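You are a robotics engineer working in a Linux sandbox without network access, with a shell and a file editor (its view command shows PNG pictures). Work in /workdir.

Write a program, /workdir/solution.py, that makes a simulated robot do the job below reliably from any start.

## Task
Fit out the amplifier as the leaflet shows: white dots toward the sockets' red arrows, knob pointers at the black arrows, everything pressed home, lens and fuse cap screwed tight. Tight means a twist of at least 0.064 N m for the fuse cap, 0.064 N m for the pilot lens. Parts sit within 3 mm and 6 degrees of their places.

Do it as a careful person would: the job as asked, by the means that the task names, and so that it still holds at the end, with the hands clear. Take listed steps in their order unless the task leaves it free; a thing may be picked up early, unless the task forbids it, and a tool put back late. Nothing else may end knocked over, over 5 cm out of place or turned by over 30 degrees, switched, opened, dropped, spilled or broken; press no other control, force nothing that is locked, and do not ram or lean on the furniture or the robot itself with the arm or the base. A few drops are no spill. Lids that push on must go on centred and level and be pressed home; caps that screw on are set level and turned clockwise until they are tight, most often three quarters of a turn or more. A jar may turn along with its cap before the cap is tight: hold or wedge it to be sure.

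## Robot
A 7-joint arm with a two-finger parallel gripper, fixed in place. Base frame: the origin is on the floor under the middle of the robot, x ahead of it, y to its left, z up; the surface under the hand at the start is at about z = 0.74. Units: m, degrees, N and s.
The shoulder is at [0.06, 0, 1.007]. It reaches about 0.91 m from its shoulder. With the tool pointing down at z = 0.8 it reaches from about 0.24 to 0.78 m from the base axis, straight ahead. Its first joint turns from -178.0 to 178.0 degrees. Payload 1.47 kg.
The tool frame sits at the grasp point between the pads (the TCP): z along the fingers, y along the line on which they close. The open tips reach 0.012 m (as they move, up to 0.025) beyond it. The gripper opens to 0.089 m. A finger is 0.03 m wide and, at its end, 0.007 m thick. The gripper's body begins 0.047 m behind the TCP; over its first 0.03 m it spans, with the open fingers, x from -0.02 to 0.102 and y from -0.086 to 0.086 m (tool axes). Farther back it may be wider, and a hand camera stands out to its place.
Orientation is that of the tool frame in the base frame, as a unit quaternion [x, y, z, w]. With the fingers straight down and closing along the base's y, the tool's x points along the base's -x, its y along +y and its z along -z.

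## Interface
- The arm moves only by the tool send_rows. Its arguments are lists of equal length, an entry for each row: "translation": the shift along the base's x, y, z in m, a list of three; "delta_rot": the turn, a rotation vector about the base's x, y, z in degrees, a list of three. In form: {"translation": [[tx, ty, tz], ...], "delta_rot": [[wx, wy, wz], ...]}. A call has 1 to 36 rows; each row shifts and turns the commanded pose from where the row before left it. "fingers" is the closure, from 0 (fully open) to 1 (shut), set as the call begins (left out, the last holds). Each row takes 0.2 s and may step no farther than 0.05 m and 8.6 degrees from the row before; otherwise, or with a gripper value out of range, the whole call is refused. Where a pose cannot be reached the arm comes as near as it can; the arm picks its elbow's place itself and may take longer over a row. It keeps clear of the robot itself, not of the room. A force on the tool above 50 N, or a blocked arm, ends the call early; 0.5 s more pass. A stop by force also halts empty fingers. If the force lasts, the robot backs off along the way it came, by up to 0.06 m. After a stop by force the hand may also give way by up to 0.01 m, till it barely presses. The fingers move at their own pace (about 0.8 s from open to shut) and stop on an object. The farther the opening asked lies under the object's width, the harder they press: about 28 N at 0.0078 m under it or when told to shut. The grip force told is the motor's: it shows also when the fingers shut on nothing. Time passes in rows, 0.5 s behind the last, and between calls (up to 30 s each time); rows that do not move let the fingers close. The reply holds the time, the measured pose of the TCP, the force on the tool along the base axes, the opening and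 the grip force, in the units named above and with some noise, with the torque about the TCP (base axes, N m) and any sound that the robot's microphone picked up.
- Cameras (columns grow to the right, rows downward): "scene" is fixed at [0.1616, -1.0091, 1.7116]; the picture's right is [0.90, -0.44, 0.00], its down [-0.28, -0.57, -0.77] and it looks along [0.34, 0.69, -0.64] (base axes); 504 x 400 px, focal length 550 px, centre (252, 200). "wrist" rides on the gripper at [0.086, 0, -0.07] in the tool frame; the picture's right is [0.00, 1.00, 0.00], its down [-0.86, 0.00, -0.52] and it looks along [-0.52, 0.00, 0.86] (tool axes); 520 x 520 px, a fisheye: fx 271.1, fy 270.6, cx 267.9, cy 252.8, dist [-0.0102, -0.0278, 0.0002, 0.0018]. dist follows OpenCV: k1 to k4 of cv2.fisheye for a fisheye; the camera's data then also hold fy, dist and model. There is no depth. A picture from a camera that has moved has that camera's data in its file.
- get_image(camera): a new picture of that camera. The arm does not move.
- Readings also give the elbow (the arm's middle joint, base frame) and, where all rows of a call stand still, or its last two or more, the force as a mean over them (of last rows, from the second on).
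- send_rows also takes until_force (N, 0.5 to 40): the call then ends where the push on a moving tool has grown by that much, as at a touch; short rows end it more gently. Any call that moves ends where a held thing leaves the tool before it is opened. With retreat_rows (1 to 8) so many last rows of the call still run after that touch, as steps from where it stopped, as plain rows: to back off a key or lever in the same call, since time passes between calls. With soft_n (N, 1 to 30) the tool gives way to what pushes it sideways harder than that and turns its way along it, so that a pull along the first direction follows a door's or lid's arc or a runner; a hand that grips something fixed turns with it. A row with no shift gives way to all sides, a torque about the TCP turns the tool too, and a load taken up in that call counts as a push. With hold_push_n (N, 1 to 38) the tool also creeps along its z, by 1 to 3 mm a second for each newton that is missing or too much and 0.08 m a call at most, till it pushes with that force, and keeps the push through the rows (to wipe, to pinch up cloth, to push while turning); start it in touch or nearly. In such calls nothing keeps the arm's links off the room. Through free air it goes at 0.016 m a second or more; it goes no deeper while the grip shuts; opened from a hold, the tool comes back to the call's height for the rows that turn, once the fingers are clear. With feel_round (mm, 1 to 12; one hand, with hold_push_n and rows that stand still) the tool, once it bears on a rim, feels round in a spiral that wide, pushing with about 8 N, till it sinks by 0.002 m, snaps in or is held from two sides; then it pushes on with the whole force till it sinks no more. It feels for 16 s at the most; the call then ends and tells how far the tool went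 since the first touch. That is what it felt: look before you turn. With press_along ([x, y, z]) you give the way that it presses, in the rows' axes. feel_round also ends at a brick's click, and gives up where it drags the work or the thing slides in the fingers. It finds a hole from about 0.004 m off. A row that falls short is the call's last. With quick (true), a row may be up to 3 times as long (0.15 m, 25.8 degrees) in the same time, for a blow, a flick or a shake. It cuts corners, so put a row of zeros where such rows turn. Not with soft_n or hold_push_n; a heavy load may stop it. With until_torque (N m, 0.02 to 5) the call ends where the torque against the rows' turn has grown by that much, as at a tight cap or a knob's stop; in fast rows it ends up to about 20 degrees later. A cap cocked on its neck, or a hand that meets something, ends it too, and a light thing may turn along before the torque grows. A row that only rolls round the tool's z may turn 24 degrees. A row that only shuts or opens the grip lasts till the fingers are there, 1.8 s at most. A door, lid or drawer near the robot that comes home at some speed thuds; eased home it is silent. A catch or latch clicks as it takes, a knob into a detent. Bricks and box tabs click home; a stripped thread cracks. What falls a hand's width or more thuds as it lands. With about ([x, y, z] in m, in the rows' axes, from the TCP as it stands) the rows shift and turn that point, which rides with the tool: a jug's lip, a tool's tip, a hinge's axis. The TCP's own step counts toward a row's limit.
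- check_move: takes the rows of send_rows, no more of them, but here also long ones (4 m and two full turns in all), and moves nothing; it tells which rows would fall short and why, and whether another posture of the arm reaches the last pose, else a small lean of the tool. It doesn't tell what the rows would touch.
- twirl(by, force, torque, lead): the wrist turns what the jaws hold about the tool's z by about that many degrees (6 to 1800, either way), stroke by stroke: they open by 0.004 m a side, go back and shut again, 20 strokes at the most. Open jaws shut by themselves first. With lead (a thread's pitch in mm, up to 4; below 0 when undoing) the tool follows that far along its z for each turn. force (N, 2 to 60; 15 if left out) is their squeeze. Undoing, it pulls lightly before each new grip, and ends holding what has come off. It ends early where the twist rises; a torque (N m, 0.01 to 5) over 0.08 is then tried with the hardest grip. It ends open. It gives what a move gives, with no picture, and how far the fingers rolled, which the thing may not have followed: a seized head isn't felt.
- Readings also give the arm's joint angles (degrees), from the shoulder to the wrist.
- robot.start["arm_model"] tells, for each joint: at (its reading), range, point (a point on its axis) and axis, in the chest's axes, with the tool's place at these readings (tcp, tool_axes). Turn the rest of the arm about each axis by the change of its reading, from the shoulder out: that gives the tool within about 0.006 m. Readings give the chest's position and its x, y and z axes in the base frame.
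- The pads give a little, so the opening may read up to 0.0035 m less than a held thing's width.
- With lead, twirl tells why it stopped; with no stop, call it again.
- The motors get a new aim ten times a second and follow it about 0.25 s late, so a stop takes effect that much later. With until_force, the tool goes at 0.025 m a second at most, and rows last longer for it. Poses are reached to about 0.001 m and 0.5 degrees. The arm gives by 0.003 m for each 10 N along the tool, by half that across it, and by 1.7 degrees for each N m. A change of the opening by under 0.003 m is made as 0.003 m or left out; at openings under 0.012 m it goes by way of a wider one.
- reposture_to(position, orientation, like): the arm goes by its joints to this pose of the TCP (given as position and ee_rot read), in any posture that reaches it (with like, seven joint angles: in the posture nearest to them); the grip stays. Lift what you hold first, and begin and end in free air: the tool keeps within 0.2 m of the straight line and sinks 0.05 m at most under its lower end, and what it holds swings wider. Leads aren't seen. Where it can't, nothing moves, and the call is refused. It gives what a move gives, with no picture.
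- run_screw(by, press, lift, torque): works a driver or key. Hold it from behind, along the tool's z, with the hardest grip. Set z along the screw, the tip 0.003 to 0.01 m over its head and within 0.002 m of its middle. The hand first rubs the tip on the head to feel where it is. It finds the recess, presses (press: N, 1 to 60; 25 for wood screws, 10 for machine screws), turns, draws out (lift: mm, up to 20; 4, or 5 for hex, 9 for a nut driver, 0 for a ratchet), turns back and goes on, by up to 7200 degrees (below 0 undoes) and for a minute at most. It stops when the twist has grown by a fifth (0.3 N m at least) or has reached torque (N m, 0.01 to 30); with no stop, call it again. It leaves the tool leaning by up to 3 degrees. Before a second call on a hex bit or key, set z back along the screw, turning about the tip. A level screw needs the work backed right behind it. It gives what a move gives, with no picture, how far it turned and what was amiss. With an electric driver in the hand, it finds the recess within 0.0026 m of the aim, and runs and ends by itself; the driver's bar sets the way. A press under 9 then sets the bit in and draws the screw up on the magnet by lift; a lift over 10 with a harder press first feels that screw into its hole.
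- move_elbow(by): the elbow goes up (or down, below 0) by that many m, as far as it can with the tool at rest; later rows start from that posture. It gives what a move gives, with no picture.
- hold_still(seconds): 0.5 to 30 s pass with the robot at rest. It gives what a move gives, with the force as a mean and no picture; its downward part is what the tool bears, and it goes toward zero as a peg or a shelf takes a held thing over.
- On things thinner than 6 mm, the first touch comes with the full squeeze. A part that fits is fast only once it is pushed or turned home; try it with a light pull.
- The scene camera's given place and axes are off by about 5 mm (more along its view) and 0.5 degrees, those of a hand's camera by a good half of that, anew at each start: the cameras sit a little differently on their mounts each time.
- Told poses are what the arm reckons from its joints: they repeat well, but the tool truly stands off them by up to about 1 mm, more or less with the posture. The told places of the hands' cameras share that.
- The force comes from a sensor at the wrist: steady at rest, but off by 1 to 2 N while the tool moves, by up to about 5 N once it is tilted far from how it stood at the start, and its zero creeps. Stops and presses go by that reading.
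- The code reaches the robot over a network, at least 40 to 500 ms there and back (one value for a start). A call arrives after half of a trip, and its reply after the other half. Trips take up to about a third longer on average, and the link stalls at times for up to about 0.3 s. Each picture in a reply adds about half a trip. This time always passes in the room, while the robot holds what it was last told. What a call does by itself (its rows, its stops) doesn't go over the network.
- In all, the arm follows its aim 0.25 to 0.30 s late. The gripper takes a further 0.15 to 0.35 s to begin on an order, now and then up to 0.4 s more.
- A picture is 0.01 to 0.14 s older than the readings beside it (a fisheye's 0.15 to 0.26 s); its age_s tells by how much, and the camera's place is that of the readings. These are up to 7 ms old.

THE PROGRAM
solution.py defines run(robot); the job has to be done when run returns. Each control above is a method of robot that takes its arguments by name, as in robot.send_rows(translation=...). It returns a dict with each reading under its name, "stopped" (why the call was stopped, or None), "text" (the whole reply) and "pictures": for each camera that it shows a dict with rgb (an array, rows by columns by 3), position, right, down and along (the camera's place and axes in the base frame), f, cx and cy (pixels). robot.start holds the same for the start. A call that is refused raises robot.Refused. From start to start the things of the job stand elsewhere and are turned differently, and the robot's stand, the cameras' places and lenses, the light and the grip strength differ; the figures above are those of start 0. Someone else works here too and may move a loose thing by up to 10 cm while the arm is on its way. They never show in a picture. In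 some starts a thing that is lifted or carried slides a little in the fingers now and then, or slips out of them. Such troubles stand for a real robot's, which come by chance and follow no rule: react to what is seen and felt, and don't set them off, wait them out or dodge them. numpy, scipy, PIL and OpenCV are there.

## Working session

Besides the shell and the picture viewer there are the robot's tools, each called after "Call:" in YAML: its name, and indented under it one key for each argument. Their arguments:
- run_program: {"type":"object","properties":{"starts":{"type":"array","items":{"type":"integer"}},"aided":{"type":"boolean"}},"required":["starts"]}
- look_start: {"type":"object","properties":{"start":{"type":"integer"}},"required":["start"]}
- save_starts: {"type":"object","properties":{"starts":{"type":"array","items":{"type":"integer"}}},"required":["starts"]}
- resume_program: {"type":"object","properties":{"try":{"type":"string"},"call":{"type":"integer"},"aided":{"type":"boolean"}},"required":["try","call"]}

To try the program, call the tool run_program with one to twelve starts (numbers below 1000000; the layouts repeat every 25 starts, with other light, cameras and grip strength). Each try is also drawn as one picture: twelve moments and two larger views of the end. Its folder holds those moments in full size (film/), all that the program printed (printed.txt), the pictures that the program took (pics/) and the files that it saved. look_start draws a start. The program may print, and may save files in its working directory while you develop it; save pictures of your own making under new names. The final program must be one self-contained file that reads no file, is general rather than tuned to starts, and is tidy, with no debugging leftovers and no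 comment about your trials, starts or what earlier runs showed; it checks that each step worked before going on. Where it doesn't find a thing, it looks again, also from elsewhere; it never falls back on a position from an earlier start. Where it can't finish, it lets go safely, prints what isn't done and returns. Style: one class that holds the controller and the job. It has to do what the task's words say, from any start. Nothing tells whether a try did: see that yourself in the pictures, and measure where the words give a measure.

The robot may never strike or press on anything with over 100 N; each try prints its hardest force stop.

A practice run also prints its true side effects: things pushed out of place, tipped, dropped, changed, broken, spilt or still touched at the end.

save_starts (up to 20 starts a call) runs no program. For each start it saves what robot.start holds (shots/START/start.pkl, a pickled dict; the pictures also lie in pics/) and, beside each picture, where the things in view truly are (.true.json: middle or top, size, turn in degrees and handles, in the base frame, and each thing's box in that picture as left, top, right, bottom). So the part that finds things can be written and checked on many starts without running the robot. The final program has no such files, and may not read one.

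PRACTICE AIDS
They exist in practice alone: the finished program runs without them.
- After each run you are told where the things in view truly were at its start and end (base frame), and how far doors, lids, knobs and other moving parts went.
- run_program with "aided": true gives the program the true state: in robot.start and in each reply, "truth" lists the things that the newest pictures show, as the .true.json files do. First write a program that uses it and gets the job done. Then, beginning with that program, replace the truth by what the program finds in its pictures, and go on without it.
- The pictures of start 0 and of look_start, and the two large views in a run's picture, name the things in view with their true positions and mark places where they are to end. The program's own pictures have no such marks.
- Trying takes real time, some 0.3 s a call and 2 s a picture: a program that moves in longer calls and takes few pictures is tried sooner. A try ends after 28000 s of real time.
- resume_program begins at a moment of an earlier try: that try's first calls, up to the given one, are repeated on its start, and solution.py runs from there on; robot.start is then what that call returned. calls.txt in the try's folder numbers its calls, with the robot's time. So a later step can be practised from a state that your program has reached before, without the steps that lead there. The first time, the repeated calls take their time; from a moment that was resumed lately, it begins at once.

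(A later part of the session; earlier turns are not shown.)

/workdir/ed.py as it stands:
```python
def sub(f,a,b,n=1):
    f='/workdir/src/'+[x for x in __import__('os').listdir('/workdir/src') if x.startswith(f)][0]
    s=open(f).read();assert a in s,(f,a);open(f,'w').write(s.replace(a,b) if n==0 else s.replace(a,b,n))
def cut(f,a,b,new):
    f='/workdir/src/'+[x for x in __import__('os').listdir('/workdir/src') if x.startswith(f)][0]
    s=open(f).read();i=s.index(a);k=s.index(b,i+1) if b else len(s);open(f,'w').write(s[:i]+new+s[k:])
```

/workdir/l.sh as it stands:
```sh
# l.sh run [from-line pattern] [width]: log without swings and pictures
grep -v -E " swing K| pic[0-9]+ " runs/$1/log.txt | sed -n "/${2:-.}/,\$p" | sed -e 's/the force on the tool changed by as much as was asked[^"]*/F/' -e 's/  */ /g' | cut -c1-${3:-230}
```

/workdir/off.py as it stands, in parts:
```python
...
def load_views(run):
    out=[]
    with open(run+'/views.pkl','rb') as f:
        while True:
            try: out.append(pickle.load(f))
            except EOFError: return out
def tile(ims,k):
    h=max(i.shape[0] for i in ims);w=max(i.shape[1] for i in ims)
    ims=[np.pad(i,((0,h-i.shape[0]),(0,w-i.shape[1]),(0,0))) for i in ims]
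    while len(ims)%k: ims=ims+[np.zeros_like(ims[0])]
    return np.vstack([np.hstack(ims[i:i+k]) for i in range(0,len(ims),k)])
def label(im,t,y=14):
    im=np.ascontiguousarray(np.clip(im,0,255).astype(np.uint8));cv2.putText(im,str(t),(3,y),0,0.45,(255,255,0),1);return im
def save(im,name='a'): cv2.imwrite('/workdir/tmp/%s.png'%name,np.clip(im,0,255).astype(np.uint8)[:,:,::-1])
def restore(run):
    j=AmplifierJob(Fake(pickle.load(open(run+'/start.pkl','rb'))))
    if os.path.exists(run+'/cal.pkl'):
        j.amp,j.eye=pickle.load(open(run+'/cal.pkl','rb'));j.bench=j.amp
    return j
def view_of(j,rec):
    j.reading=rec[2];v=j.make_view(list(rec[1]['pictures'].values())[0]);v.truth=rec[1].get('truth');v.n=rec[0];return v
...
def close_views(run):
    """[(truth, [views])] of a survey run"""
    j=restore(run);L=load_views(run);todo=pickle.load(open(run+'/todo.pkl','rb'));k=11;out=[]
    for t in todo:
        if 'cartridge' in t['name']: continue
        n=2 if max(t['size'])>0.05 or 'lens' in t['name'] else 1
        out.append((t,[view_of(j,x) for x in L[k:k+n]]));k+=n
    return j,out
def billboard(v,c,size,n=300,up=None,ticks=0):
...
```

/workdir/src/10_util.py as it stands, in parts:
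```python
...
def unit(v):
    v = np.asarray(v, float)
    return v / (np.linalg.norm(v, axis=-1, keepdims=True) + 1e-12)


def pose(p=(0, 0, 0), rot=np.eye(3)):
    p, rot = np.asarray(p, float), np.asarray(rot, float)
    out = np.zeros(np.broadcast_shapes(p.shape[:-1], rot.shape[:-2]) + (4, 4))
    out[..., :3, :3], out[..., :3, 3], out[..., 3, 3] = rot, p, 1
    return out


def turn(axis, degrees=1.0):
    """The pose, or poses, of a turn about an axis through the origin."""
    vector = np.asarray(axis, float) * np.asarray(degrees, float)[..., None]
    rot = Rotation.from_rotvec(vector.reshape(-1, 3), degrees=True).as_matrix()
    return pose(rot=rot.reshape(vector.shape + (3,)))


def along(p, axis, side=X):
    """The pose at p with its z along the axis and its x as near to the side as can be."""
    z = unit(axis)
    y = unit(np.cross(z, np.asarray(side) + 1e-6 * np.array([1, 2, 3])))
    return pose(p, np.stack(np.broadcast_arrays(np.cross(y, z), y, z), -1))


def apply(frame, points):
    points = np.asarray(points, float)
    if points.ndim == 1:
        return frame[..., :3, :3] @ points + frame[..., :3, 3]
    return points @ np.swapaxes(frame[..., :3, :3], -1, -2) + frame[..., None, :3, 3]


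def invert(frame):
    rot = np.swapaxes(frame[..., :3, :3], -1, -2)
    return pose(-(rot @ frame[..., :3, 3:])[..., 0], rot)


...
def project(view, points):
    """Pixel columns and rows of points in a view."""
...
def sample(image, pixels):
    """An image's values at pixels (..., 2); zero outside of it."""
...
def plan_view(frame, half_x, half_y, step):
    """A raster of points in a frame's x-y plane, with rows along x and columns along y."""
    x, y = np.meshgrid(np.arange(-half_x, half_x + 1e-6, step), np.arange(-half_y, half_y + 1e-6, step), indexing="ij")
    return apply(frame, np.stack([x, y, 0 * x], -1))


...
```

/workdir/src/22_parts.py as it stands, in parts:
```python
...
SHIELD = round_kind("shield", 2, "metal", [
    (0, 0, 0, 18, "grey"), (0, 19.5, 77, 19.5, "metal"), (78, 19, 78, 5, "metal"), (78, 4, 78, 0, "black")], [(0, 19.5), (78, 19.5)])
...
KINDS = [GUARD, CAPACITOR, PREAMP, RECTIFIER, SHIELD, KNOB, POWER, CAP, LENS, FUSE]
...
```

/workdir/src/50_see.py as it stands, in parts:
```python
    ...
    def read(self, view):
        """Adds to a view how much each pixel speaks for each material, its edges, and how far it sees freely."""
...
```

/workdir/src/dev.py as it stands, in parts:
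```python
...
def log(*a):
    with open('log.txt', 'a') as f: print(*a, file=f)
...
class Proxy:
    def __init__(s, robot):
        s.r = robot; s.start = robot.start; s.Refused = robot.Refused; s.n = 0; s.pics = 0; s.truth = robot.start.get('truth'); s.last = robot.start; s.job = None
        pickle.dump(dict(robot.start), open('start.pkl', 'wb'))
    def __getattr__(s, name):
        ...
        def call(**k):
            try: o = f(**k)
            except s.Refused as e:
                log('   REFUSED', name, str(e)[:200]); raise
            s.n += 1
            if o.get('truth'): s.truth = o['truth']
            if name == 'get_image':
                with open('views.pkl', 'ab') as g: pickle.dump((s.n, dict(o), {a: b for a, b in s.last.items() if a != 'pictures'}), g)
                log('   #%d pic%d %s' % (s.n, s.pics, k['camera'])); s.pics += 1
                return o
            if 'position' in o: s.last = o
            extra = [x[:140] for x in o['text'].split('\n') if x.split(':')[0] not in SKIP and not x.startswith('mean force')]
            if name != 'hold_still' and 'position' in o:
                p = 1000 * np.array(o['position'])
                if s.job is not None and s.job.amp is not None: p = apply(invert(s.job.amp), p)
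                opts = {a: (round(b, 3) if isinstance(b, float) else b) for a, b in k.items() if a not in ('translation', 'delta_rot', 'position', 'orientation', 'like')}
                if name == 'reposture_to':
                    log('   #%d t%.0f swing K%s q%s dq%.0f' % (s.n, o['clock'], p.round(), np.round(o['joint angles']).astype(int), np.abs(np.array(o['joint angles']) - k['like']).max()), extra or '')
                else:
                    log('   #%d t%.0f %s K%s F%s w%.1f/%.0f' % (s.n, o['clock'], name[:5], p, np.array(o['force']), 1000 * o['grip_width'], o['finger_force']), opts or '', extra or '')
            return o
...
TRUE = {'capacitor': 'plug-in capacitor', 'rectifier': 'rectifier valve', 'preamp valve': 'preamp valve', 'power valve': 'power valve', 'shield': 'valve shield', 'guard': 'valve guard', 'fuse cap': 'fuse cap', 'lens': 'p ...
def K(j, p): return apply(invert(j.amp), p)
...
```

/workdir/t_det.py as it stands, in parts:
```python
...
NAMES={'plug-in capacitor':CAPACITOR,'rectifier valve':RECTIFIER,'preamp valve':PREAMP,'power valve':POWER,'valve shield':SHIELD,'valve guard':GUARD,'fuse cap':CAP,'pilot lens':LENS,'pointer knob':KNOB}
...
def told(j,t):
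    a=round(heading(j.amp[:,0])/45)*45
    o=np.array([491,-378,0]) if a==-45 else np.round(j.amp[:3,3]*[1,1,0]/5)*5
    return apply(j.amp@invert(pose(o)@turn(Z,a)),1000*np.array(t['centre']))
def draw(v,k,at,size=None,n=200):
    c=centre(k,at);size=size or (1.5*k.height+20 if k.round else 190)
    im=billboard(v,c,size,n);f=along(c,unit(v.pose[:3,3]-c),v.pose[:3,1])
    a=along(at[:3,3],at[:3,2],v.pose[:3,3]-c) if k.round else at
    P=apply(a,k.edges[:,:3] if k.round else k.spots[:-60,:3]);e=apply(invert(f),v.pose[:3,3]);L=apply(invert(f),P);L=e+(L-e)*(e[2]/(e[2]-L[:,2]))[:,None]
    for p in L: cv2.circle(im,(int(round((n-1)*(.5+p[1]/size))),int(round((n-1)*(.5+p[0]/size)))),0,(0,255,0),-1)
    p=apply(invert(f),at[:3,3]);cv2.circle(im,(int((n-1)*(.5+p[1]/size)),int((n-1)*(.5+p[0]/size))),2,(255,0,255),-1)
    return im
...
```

Call:
run_program:
  starts: [7,9,13]
  aided: true

```text
start 7: the program ran to its end; ended at 232 s after 126 calls; force stops 0; side effects: none; picture: runs/014_start7/film.png
truly, at the start (base frame, m): cartridge fuse middle [0.49, -0.18, 0.764], turned -90.0 degrees; plug-in capacitor middle [0.736, 0.191, 0.765], turned 19.0 degrees; rectifier valve middle [0.72, -0.165, 0.766], turned 76.0 degrees; preamp valve middle [0.625, 0.255, 0.784], turned -70.0 degrees; preamp valve middle [0.394, 0.368, 0.755], turned -177.0 degrees; power valve middle [0.737, 0.001, 0.763], turned -101.0 degrees; power valve middle [0.457, -0.323, 0.762], turned -147.0 degrees; valve shield middle [0.495, 0.353, 0.767], turned 148.0 degrees; valve shield middle [0.718, 0.315, 0.768], turned -117.0 degrees; valve guard middle [0.64, -0.275, 0.798], turned 0.0 degrees; fuse cap middle [0.457, -0.265, 0.76], turned -66.0 degrees; pilot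 lens middle [0.522, -0.296, 0.757], turned 169.0 degrees; pointer knob middle [0.55, 0.24, 0.756], turned -65.0 degrees; pointer knob middle [0.441, 0.183, 0.749], turned 36.0 degrees; pointer knob middle [0.442, 0.296, 0.749], turned -60.0 degrees; amplifier chassis middle [0.565, 0.03, 0.809], turned -90.0 degrees
truly, at the end (base frame, m): plug-in capacitor middle [0.736, 0.191, 0.765], turned 19.0 degrees; rectifier valve middle [0.626, -0.002, 0.857], turned -91.0 degrees; preamp valve middle [0.625, 0.255, 0.784], turned -70.0 degrees; preamp valve middle [0.394, 0.368, 0.755], turned -177.0 degrees; power valve middle [0.737, 0.001, 0.763], turned -101.0 degrees; power valve middle [0.387, -0.46, 0.755], turned 72.0 degrees; valve shield middle [0.495, 0.353, 0.767], turned 148.0 degrees; valve guard middle [0.64, -0.275, 0.798], turned 0.0 degrees; fuse cap middle [0.457, -0.265, 0.76], turned -66.0 degrees; pilot lens middle [0.522, -0.296, 0.757], turned 169.0 degrees; pointer knob middle [0.55, 0.24, 0.756], turned -65.0 degrees; pointer knob middle [0.441, 0.183, 0.749], turned 36.0 degrees; pointer knob middle [0.442, 0.296, 0.749], turned -60.0 degrees; amplifier chassis middle [0.565, 0.03, 0.809], turned -90.0 degrees; brown kit board middle [0.605, 0.03, 0.757], turned -90.0 degrees; band t-shirt middle [0.876, 0.15, 0.775], its own corners (two of the hem, then the upper outer ends) [[0.795, 0.154, 0.742], [0.871, 0.173, 0.741], [0.892, 0.051, 0.741], [0.815, 0.223, 0.743]], the middle of its top edge [0.968, 0.097, 0.742], 17% lying open

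start 9: the program ran to its end; ended at 240 s after 103 calls; force stops 0; side effects: none; picture: runs/014_start9/film.png
truly, at the start (base frame, m): cartridge fuse middle [0.49, -0.23, 0.764], turned -90.0 degrees; plug-in capacitor middle [0.707, 0.238, 0.765], turned -88.0 degrees; rectifier valve middle [0.703, -0.193, 0.766], turned 123.0 degrees; preamp valve middle [0.623, 0.251, 0.763], turned 68.0 degrees; preamp valve middle [0.638, 0.32, 0.763], turned 28.0 degrees; power valve middle [0.736, 0.0, 0.763], turned 13.0 degrees; power valve middle [0.555, -0.245, 0.794], turned -80.0 degrees; valve shield middle [0.495, 0.291, 0.768], turned -88.0 degrees; valve shield middle [0.56, 0.272, 0.768], turned -21.0 degrees; valve guard middle [0.64, -0.325, 0.798], turned 0.0 degrees; fuse cap middle [0.482, -0.316, 0.76], turned -178.0 degrees; pilot lens middle [0.523, -0.4, 0.749], turned -132.0 degrees; pointer knob middle [0.55, 0.19, 0.756], turned -65.0 degrees; pointer knob middle [0.492, 0.19, 0.756], turned -130.0 degrees; pointer knob middle [0.492, 0.245, 0.756], turned -80.0 degrees; amplifier chassis middle [0.565, -0.02, 0.809], turned -90.0 degrees
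truly, at the end (base frame, m): plug-in capacitor middle [0.708, 0.238, 0.765], turned -88.0 degrees; rectifier valve middle [0.627, -0.052, 0.855], turned -87.0 degrees; preamp valve middle [0.623, 0.251, 0.763], turned 73.0 degrees; preamp valve middle [0.638, 0.32, 0.763], turned 28.0 degrees; power valve middle [0.737, 0.0, 0.763], turned 13.0 degrees; power valve middle [0.555, -0.245, 0.794], turned -80.0 degrees; valve shield middle [0.495, 0.291, 0.768], turned -88.0 degrees; valve shield middle [0.56, 0.272, 0.768], turned -21.0 degrees; valve guard middle [0.64, -0.325, 0.798], turned 0.0 degrees; fuse cap middle [0.482, -0.316, 0.76], turned -178.0 degrees; pilot lens middle [0.523, -0.4, 0.749], turned -132.0 degrees; pointer knob middle [0.55, 0.19, 0.756], turned -65.0 degrees; pointer knob middle [0.492, 0.19, 0.756], turned -130.0 degrees; pointer knob middle [0.492, 0.245, 0.756], turned -80.0 degrees; amplifier chassis middle [0.565, -0.02, 0.809], turned -90.0 degrees; brown kit board middle [0.605, -0.02, 0.757], turned -90.0 degrees

start 13: the program ran to its end; ended at 220 s after 99 calls; force stops 0; side effects: none; picture: runs/014_start13/film.png
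truly, at the start (base frame, m): plug-in capacitor middle [0.834, 0.27, 0.757], turned -79.0 degrees; rectifier valve middle [0.714, -0.199, 0.766], turned 0.0 degrees; preamp valve middle [0.641, 0.296, 0.763], turned -164.0 degrees; preamp valve middle [0.513, 0.263, 0.763], turned 64.0 degrees; power valve middle [0.792, -0.043, 0.763], turned -163.0 degrees; power valve middle [0.571, -0.284, 0.763], turned -71.0 degrees; valve shield middle [0.756, 0.321, 0.768], turned 129.0 degrees; valve shield middle [0.767, 0.41, 0.76], turned 98.0 degrees; valve guard middle [0.707, -0.28, 0.77], turned -17.0 degrees; fuse cap middle [0.509, -0.223, 0.76], turned -122.0 degrees; pilot lens middle [0.506, -0.275, 0.757], turned -96.0 degrees; pointer knob middle [0.6, 0.24, 0.756], turned -65.0 degrees; pointer knob middle [0.56, 0.258, 0.756], turned -81.0 degrees; pointer knob middle [0.521, 0.337, 0.756], turned -52.0 degrees; amplifier chassis middle [0.615, 0.03, 0.809], turned -90.0 degrees; brown kit board middle [0.655, 0.03, 0.757], turned -90.0 degrees
truly, at the end (base frame, m): rectifier valve middle [0.677, -0.002, 0.857], turned -88.0 degrees; preamp valve middle [0.641, 0.296, 0.763], turned -164.0 degrees; preamp valve middle [0.513, 0.263, 0.763], turned 64.0 degrees; power valve middle [0.792, -0.043, 0.763], turned -163.0 degrees; power valve middle [0.571, -0.284, 0.763], turned -71.0 degrees; valve shield middle [0.756, 0.321, 0.768], turned 129.0 degrees; valve guard middle [0.707, -0.28, 0.77], turned -17.0 degrees; fuse cap middle [0.509, -0.223, 0.76], turned -122.0 degrees; pilot lens middle [0.506, -0.275, 0.757], turned -96.0 degrees; pointer knob middle [0.6, 0.24, 0.756], turned -65.0 degrees; pointer knob middle [0.56, 0.258, 0.756], turned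 -81.0 degrees; pointer knob middle [0.521, 0.337, 0.756], turned -52.0 degrees; amplifier chassis middle [0.615, 0.03, 0.809], turned -90.0 degrees; brown kit board middle [0.655, 0.03, 0.757], turned -90.0 degrees; band t-shirt middle [0.926, 0.15, 0.775], its own corners (two of the hem, then the upper outer ends) [[0.845, 0.154, 0.742], [0.921, 0.173, 0.741], [0.942, 0.051, 0.741], [0.865, 0.223, 0.743]], the middle of its top edge [1.018, 0.097, 0.742], 17% lying open; amplifier leaflet middle [0.93, -0.22, 0.873], turned -90.0 degrees
```

```bash
cd /workdir && for s in 7 9 13; do echo == $s; sh l.sh 014_start$s plug_in 200| grep -vE "fingers'|Traceback|File|~~|\^\^|^ [a-z]" | grep -vE "^ #.*F\[[^]]*\] w[0-9./]* *($|\{'until_force': [57]\} *$)"; done
```

```text
== 7
> plug_in rectifier (62, -32) call 38
< check_chassis [564.1 30.3 1.6] 0.06 
< locate . K[ 157.1 -195.4 765.8] tilt 87 head -26.4 q0.75 TRUE d[-1.5 -0.1 -1.4] tilt 86 yaw 76.0 ft [0.739, 0.792] 
< plan_hop hop(6.4 rest) lean 15>4 end K[-225. -405. 758.] 
> take rectifier hop(6.4 rest) call 48
< confirm q0.81 [-0.5 1.7 2.5] 
< take 
 #60 t108 send_ K[-214.1 -424. 775.6] F[-0.3 0.2 0.2] w38.1/25 {'until_force': 4} ["stopped in row 10: F"]
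< lower -0.27 
< let_go 
< locate . K[-229.3 -408.2 758.3] tilt 84 head -60.0 q0.68 TRUE d[-0.3 1. -1.9] tilt 86 yaw -165.0 ft [0.731, 0.784] 
< plan_hop hop(2.2 final) lean 39>45 end K[ -10. -225. 798.] 
> take rectifier hop(2.2 final) call 68
< confirm q0.66 [1.7 0.2 0. ] 
< take 
 #80 t143 send_ K[ -21.2 -222.2 824.2] F[-0.3 0.1 -0.3] w36.7/28 {'until_force': 4} ["stopped in row 16: F"]
< lower 1.50 
< let_go 
< locate . K[ -9. -225.5 798.5] tilt 0 head 0.0 q0.74 TRUE d[-0.4 -0.8 -1.1] tilt 0 yaw -179.0 ft [0.749, 0.849] 
< stand_up . cpu9
< dot_in (None, np.float64(159.8226479070195)) c0.00 z10.0 
< dot_in (None, np.float64(0.5397481621110147)) c0.00 z10.0 
< dot_in (None, np.float64(-110.6666313773248)) c0.00 z10.0 
< dot_in (np.float64(91.26861238221397), np.float64(80.78146710658766)) c1.42 z20.4 
< find_dot K[ -9. -225.5 798.5] tilt 0 head 91.3 q0.74 TRUE d[-0.4 -0.8 -1.1] tilt 0 yaw -179.0 ft [0.749, 0.849] cpu2
< plan_fit hop(0.4 final) lean 0>0 end K[ 62. -32. 855.] 
> take rectifier hop(0.4 final) call 108
< confirm q0.63 [-1.3 0.4 -1.3] 
< take 
 #121 t208 send_ K[ 61.7 -32.1 879. ] F[-0.7 0.5 0.1] w36.4/28 {'until_force': 4} ["stopped in row 17: F"]
< lower 0.80 
 #122 t226 send_ K[ 59.5 -34.5 879. ] F[4.9 4.5 7.7] w36.4/27 {'hold_push_n': 18, 'feel_round': 4, 'press_along': [0, 0, -1]} ['the tool went since the first touch: [-0.0022, -0.0025, 0.0]']
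< feel_in 0.82 
< let_go 
> press [626.2 -1.6 906.1] 33 call 124
! press a move was stopped: the held thing left the tool; the commanded pose is now the measured one
! plug_in a move was stopped: the held thing left the tool; the commanded pose is now the measured one
<run_path>.RuntimeError: a move was stopped: the held thing left the tool; the commanded pose is now the measured one

CPU 31.161042674
== 9
> plug_in rectifier (62, -32) call 38
< check_chassis [563.7 -20.6 2.2] 0.04 
< locate . K[ 139.2 -172.6 765.8] tilt 90 head 46.0 q0.79 TRUE d[-0.1 0.1 -2. ] tilt 86 yaw 123.0 ft [0.739, 0.792] 
< plan_hop hop(4.8 final) lean 20>75 end K[ 60. 225. 798.] 
> take rectifier hop(4.8 final) call 48
< confirm q0.84 [0.6 0.4 0.9] 
< take 
 #60 t130 send_ K[ 42.3 229.7 817.6] F[0.7 0.1 0.4] w37.6/22 {'until_force': 4} ["stopped in row 11: F"]
< lower 8.52 
 #61 t139 send_ K[ 41.5 227.5 808.3] F[0.4 0.7 0.6] w37.6/22 {'hold_push_n': 7, 'feel_round': 4, 'press_along': [0, 0, -1]} ['the tool went since the first touch: [-0.0008, -0.0022, -0.0091]', 'stoppe
< feel_in -0.69 
< let_go 
< locate . K[ 60.5 224.8 798.5] tilt 0 head 0.0 q0.72 TRUE d[ 1. -1.2 -1.7] tilt 0 yaw 169.0 ft [0.749, 0.849] cpu3
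< stand_up . cpu6
< dot_in (None, np.float64(-159.59960196501567)) c0.00 z10.0 
< dot_in (None, np.float64(1.4972252856976302)) c0.00 z26.8 
< dot_in (np.float64(77.51002547836937), np.float64(99.99497511239537)) c1.28 z21.6 
< find_dot K[ 60.5 224.8 798.5] tilt 0 head 77.5 q0.72 TRUE d[ 1. -1.2 -1.7] tilt 0 yaw 169.0 ft [0.749, 0.849] 
< plan_fit hop(0.5 final) lean 0>0 end K[ 62. -32. 855.] 
> take rectifier hop(0.5 final) call 84
< confirm q0.68 [-0.3 -1.8 -1.4] 
< take 
 #98 t215 send_ K[ 61.9 -32.5 879.2] F[-0.1 0. 0.9] w37.6/24 {'until_force': 4} ["stopped in row 16: F"]
< lower 1.10 
 #99 t233 send_ K[ 60.8 -34.6 878.5] F[-0.5 -0.4 9.4] w37.6/24 {'hold_push_n': 18, 'feel_round': 4, 'press_along': [0, 0, -1]} ['the tool went since the first touch: [-0.0014, -0.002, -0.0003]']
< feel_in 0.40 
< let_go 
> press [625.7 -52.6 906.7] 33 call 101
! press a move was stopped: the held thing left the tool; the commanded pose is now the measured one
! plug_in a move was stopped: the held thing left the tool; the commanded pose is now the measured one
<run_path>.RuntimeError: a move was stopped: the held thing left the tool; the commanded pose is now the measured one

CPU 27.89275165
== 13
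> plug_in rectifier (62, -32) call 39
< check_chassis [614.3 30.3 0.1] -0.04 
< locate . K[ 100.1 -228.7 765.8] tilt 89 head -119.7 q0.76 TRUE d[-0.2 -0.5 0. ] tilt 86 yaw 0.0 ft [0.739, 0.792] 
< plan_hop hop(5.2 final) lean 29>60 end K[ 60. 300. 798.] 
> take rectifier hop(5.2 final) call 48
< confirm q0.79 [-1.5 -1.3 -0.1] 
< take 
 #60 t126 send_ K[ 47.1 313. 834.7] F[-0.8 0.7 -0.6] w36.7/23 {'until_force': 4} ["stopped in row 8: F"]
< lower 11.38 
 #61 t130 send_ K[ 46.9 314.8 827.6] F[-0.5 0.2 0.2] w36.7/23 {'hold_push_n': 7, 'feel_round': 4, 'press_along': [0, 0, -1]} ['the tool went since the first touch: [-0.0006, 0.0016, -0.008]', 'stopped
< feel_in 4.51 
< let_go 
< locate . K[ 62.3 297.4 798.5] tilt 0 head 0.0 q0.75 TRUE d[-0.8 2.4 0.4] tilt 0 yaw 120.0 ft [0.749, 0.849] cpu2
< stand_up . cpu6
< dot_in (None, np.float64(-151.6510494702046)) c0.00 z10.0 
< dot_in (np.float64(34.257186969169204), np.float64(-13.756426942660424)) c0.63 z21.2 
< dot_in (np.float64(32.07151486113824), np.float64(36.88901233234213)) c0.89 z20.4 
< find_dot K[ 62.3 297.4 798.5] tilt 0 head 32.1 q0.75 TRUE d[-0.8 2.4 0.4] tilt 0 yaw 120.0 ft [0.749, 0.849] 
< plan_fit hop(0.7 final) lean 0>0 end K[ 62. -32. 855.] 
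> take rectifier hop(0.7 final) call 81
< confirm q0.65 [-0.8 4.7 -1.5] 
< take 
 #94 t196 send_ K[ 62.4 -31.9 883.6] F[0.4 0.6 0.2] w36.5/23 {'until_force': 4} ["stopped in row 12: F"]
< lower 5.20 
 #95 t213 send_ K[ 63.7 -32.3 882.6] F[-3. 1.2 6.8] w36.5/23 {'hold_push_n': 18, 'feel_round': 4, 'press_along': [0, 0, -1]} ['the tool went since the first touch: [0.0011, -0.0002, -0.0008]']
< feel_in 4.20 
< let_go 
> press [676.2 -1.8 904.6] 33 call 97
! press a move was stopped: the held thing left the tool; the commanded pose is now the measured one
! plug_in a move was stopped: the held thing left the tool; the commanded pose is now the measured one
<run_path>.RuntimeError: a move was stopped: the held thing left the tool; the commanded pose is now the measured one

CPU 27.686335141
```

```bash
cd /workdir && python3 - <<'E'
from ed import *
sub('dev',"""                log('   #%d pic%d %s' % (s.n, s.pics, k['camera'])); s.pics += 1
""","""                log('   #%d pic%d %s' % (s.n, s.pics, k['camera'])); s.pics += 1
                for t in o.get('truth') or []:
                    c = 1000 * np.array(t['centre']); old = s.known.setdefault(t['name'], [])
                    if any(np.linalg.norm(c - x) < 2.5 for x in old): continue
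                    if s.pics > 11 and t['name'] in list(TRUE.values()) + ['amplifier chassis']: log('MOVED', t['name'], K(s.job, c), 'tilt', t.get('tilt'), 'yaw', t.get('yaw'), 'call', s.n)
                    old.append(c)
""")
sub('dev','s.job = None','s.job = None; s.known = {}')
E
cat > t_hist.py <<'E'
from t_det import *
run='runs/'+sys.argv[1];j=restore(run);known={}
for i,(n,o,last) in enumerate(load_views(run)):
    for t in o.get('truth') or []:
        c=1000*np.array(t['centre']);old=known.setdefault(t['name'],[])
        if any(np.linalg.norm(c-x)<2.5 for x in old): continue
        if i>10 and t['name'] in NAMES: print(i,n,t['name'],apply(invert(j.amp),c),t.get('tilt'),t.get('yaw'))
        old.append(c)
E
python3 t_hist.py 014_start7; grep -B3 -A3 "< press" runs/014_start7/log.txt | cut -c1-150 | head -12; sed -n '/#57 /,/#68 /p' runs/014_start7/log.txt | cut -c1-140
cat > t_v.py <<'E'
from t_det import *
# t_v.py run kind pics [size]: crops round the true place of a part
run='runs/'+sys.argv[1];j=restore(run);L=load_views(run);k=[x for x in KINDS if x.name.startswith(sys.argv[2])][0];ims=[]
for i in map(int,sys.argv[3].split(',')):
    v=view_of(j,L[i]);T=[t for t in v.truth if NAMES.get(t['name']) is k]
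    if not T: ims.append(label(cv2.resize(v.rgb,(300,300)),i));continue
    t=min(T,key=lambda t:np.linalg.norm(1000*np.array(t['centre'])-v.pose[:3,3]));c=told(j,t)
    ims.append(label(draw(v,k,pose(c-k.height/2*Z),n=300) if t['tilt']<2 else billboard(v,c,1.5*k.height+20),i))
save(tile(ims,6))
E
grep -E "pic[0-9]" runs/014_start13/log.txt | tail -9; python3 t_v.py 014_start13 rec 15,16,17,18,19,20
```

```text
15 65 rectifier valve [-229.5 -407.1  756.4] 86 -165.0
18 85 rectifier valve [  -9.4 -226.3  797.4] 0 -179.0
20 94 power valve [-177.6 -490.1  753.4] 91 72.0
   #18 t35 send_ K[ 15.   14.4 834.4] F[-0.1  0.   0. ] w0.0/23 {'until_force': 5} 
   #19 t39 send_ K[ 15.1  15.  826.5] F[-0.2 -0.2  0.4] w0.0/23 {'until_force': 3} ["stopped in row 17: the force on the tool changed by as much as wa
   #20 t40 send_ K[ 14.4  14.6 852.8] F[-0.2 -0.1  0. ] w0.0/23  
< press 804.14  
KIT [564.3  30.3   1.6] 0.04122766180621582
> survey call 20
   #21 t42 swing K[-110.   63.  967.] q[ 17  -8   4 126 -16  69 118] dq4 
   #57 t103 swing K[-206. -436.  851.] q[-51  10  -3 127   0  34   7] dq3 
   #58 t104 swing K[-214. -424.  808.] q[-50  15  -3 128   1  34   6] dq3 
   #59 t105 send_ K[-214.2 -423.8  783.6] F[-0.2  0.  -0.7] w38.1/25 {'until_force': 5} 
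   #60 t108 send_ K[-214.1 -424.   775.6] F[-0.3  0.2  0.2] w38.1/25 {'until_force': 4} ["stopped in row 10: the force on the tool changed b
< lower -0.27  
   #61 t109 send_ K[-214.1 -424.1  775.6] F[-0.3 -0.1 -0.1] w45.6/0 {'fingers': 0.494} 
   #62 t111 send_ K[-216.3 -420.4  825.6] F[-0.3 -0.2 -0.1] w45.6/0  
< let_go   
   #63 t114 swing K[-193. -350.  867.] q[-32   2  -8 133 -24  44  97] dq8 
   #65 pic15 wrist
   #66 t117 swing K[-200. -431.  878.] q[-56  24  -1  99  11  73  89] dq1 
   #68 pic16 wrist
   #45 pic12 wrist
   #48 pic13 wrist
   #52 pic14 wrist
   #66 pic15 wrist
   #69 pic16 wrist
   #73 pic17 wrist
   #76 pic18 wrist
   #81 pic19 wrist
   #86 pic20 wrist
```

View /workdir/tmp/a.png

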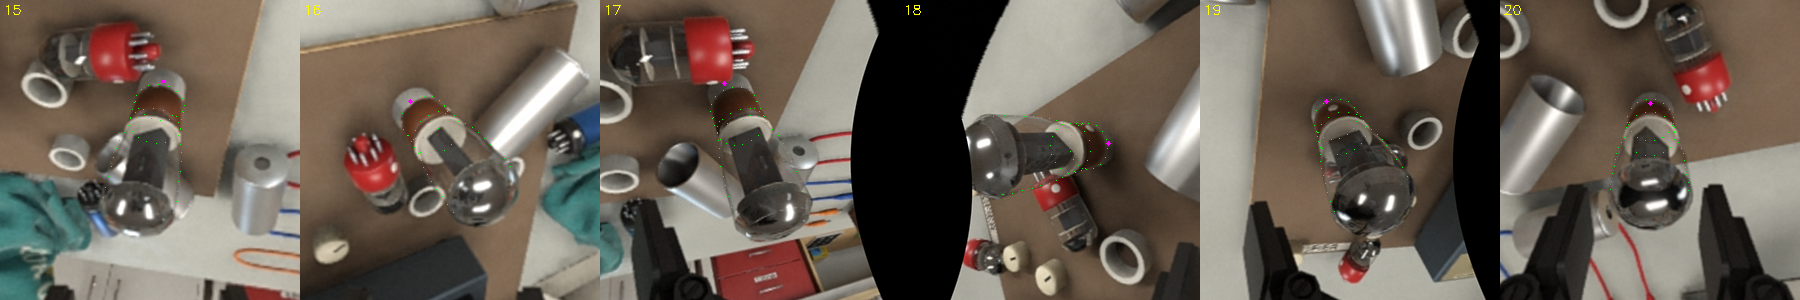

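```bash
cd /workdir && python3 - <<'E'
from t_det import *
run='runs/014_start7';j=restore(run);ims=[]
for i,(n,o,last) in enumerate(load_views(run)):
    T=[apply(invert(j.amp),1000*np.array(t['centre'])).round().tolist() for t in o.get('truth') if t['name']=='power valve' and t['centre'][1]<-.2]
    if i>13:
        print(i,n,T);ims.append(label(cv2.resize(view_of(j,(n,o,last)).rgb,(400,400)),i))
save(tile(ims[1:9],4))
E
sed -n '/#68 /,/#94 /p' runs/014_start7/log.txt | grep -E "swing|send" | cut -c1-90
```

```text
14 52 [[-108.0, -353.0, 760.0]]
15 65 [[-108.0, -353.0, 760.0]]
16 68 [[-108.0, -353.0, 760.0]]
17 72 [[-108.0, -353.0, 760.0]]
18 85 [[-108.0, -353.0, 760.0]]
19 89 [[-108.0, -353.0, 760.0]]
20 94 [[-178.0, -490.0, 753.0]]
21 99 [[-178.0, -490.0, 753.0]]
22 104 [[-178.0, -490.0, 753.0]]
23 108 [[-178.0, -490.0, 753.0]]
24 113 [[-178.0, -490.0, 753.0]]
   #69 t121 send_ K[-199.3 -430.1  877.9] F[-0.5 -0.5 -0.2] w45.6/0 {'fingers': 0.494} 
   #70 t124 swing K[-203. -455.  811.] q[-56  57   0  58   3 104   4] dq0 
   #73 t128 send_ K[-217.8 -427.9  772.5] F[-0.2 -0.2 -0.9] w45.6/0 {'until_force': 7} 
   #74 t130 send_ K[-217.9 -428.   772.5] F[-0.3  0.  -0.9] w36.7/28 {'fingers': 0.685} 
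   #75 t132 send_ K[-218.1 -427.4  812.6] F[-0.3 -0.1 -1.5] w36.7/27  
   #76 t134 swing K[ -84. -438.  857.] q[-43  22   0 111 -10  36   8] dq0 
   #77 t136 swing K[  -5. -231. 1012.] q[-31  -5   2 149 -24 -26  12] dq2 
   #78 t137 swing K[ -21. -222.  863.] q[-31  12   2 149 -24 -26  11] dq2 
   #79 t139 send_ K[ -21.2 -222.2  840.3] F[-0.1  0.3 -1.1] w36.7/28 {'until_force': 5} 
   #80 t143 send_ K[ -21.2 -222.2  824.2] F[-0.3  0.1 -0.3] w36.7/28 {'until_force': 4} ["
   #81 t144 send_ K[ -21.3 -222.2  824.1] F[-0.3  0.1 -0.8] w45.6/0 {'fingers': 0.494} 
   #82 t146 send_ K[ -55.7 -212.6  859.2] F[-0.1  0.3 -0.9] w45.6/0  
   #83 t148 swing K[ -94. -257.  886.] q[-52  11  -2 137 -94 -35 -41] dq2 
   #86 t152 swing K[  -4. -514.  917.] q[-37  31  -2  92 -44  37 -18] dq1 
   #87 t155 swing K[  17. -242.  918.] q[-25  51   3  48   1 109   8] dq3 
   #90 t159 swing K[  23. -246. 1018.] q[-25  41   3  48   2 109   7] dq0 
   #91 t163 swing K[-101. -295.  913.] q[-27  -1 -10 160  -9 -31 -88] dq10 
   #92 t164 swing K[-119. -281.  830.] q[-35  10  -2 160  -9 -32 -87] dq2 
```

View /workdir/tmp/a.png

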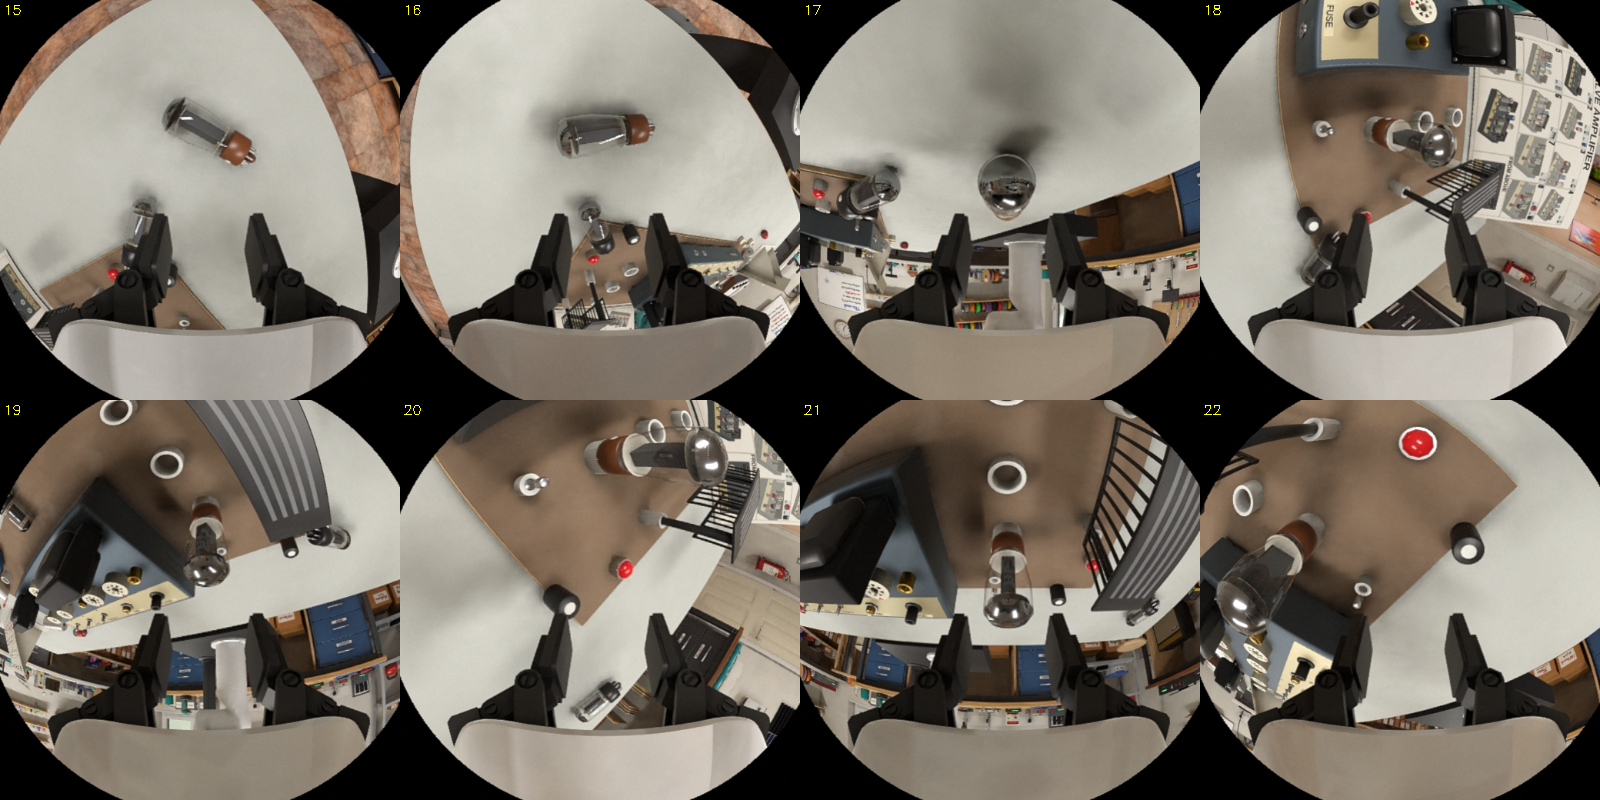

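```bash
cd /workdir && cat > t_end.py <<'E'
from t_sur import *
F=pickle.load(open('tmp/truefits.pkl','rb'));ims=[];D=[]
for r in RUNS:
    s=r.split('start')[1];j,C=close_views(r);A=[v for t,V in C for v in V]
    for i,(t,V) in enumerate(C):
        if NAMES[t['name']] is not SHIELD: continue
        at=F[(s,i)]
        for end in (at@turn(X,180),at@pose(78*Z)):
            c=[(unit(v.pose[:3,3]-end[:3,3])@end[:3,2],np.linalg.norm(v.pose[:3,3]-end[:3,3]),v) for v in A]
            c=[x for x in c if x[0]>.45 and x[1]<260 and sample(x[2].mask,project(x[2],end[:3,3][None]))[0]>.9]
            if not c: continue
            f,d,v=max(c,key=lambda x:x[0]/x[1]);e=along(end[:3,3],end[:3,2],-Z);j.read(v)
            im=sample(v.rgb/np.float32(j.white)*170,project(v,plan_view(e,24,24,.4)));ims.append(label(im,'%s %.2f %d'%(s,f,d)));D.append(im)
save(tile(ims,12));pickle.dump(D,open('tmp/ends.pkl','wb'))
E
python3 t_end.py
```

```text
(no output)
```

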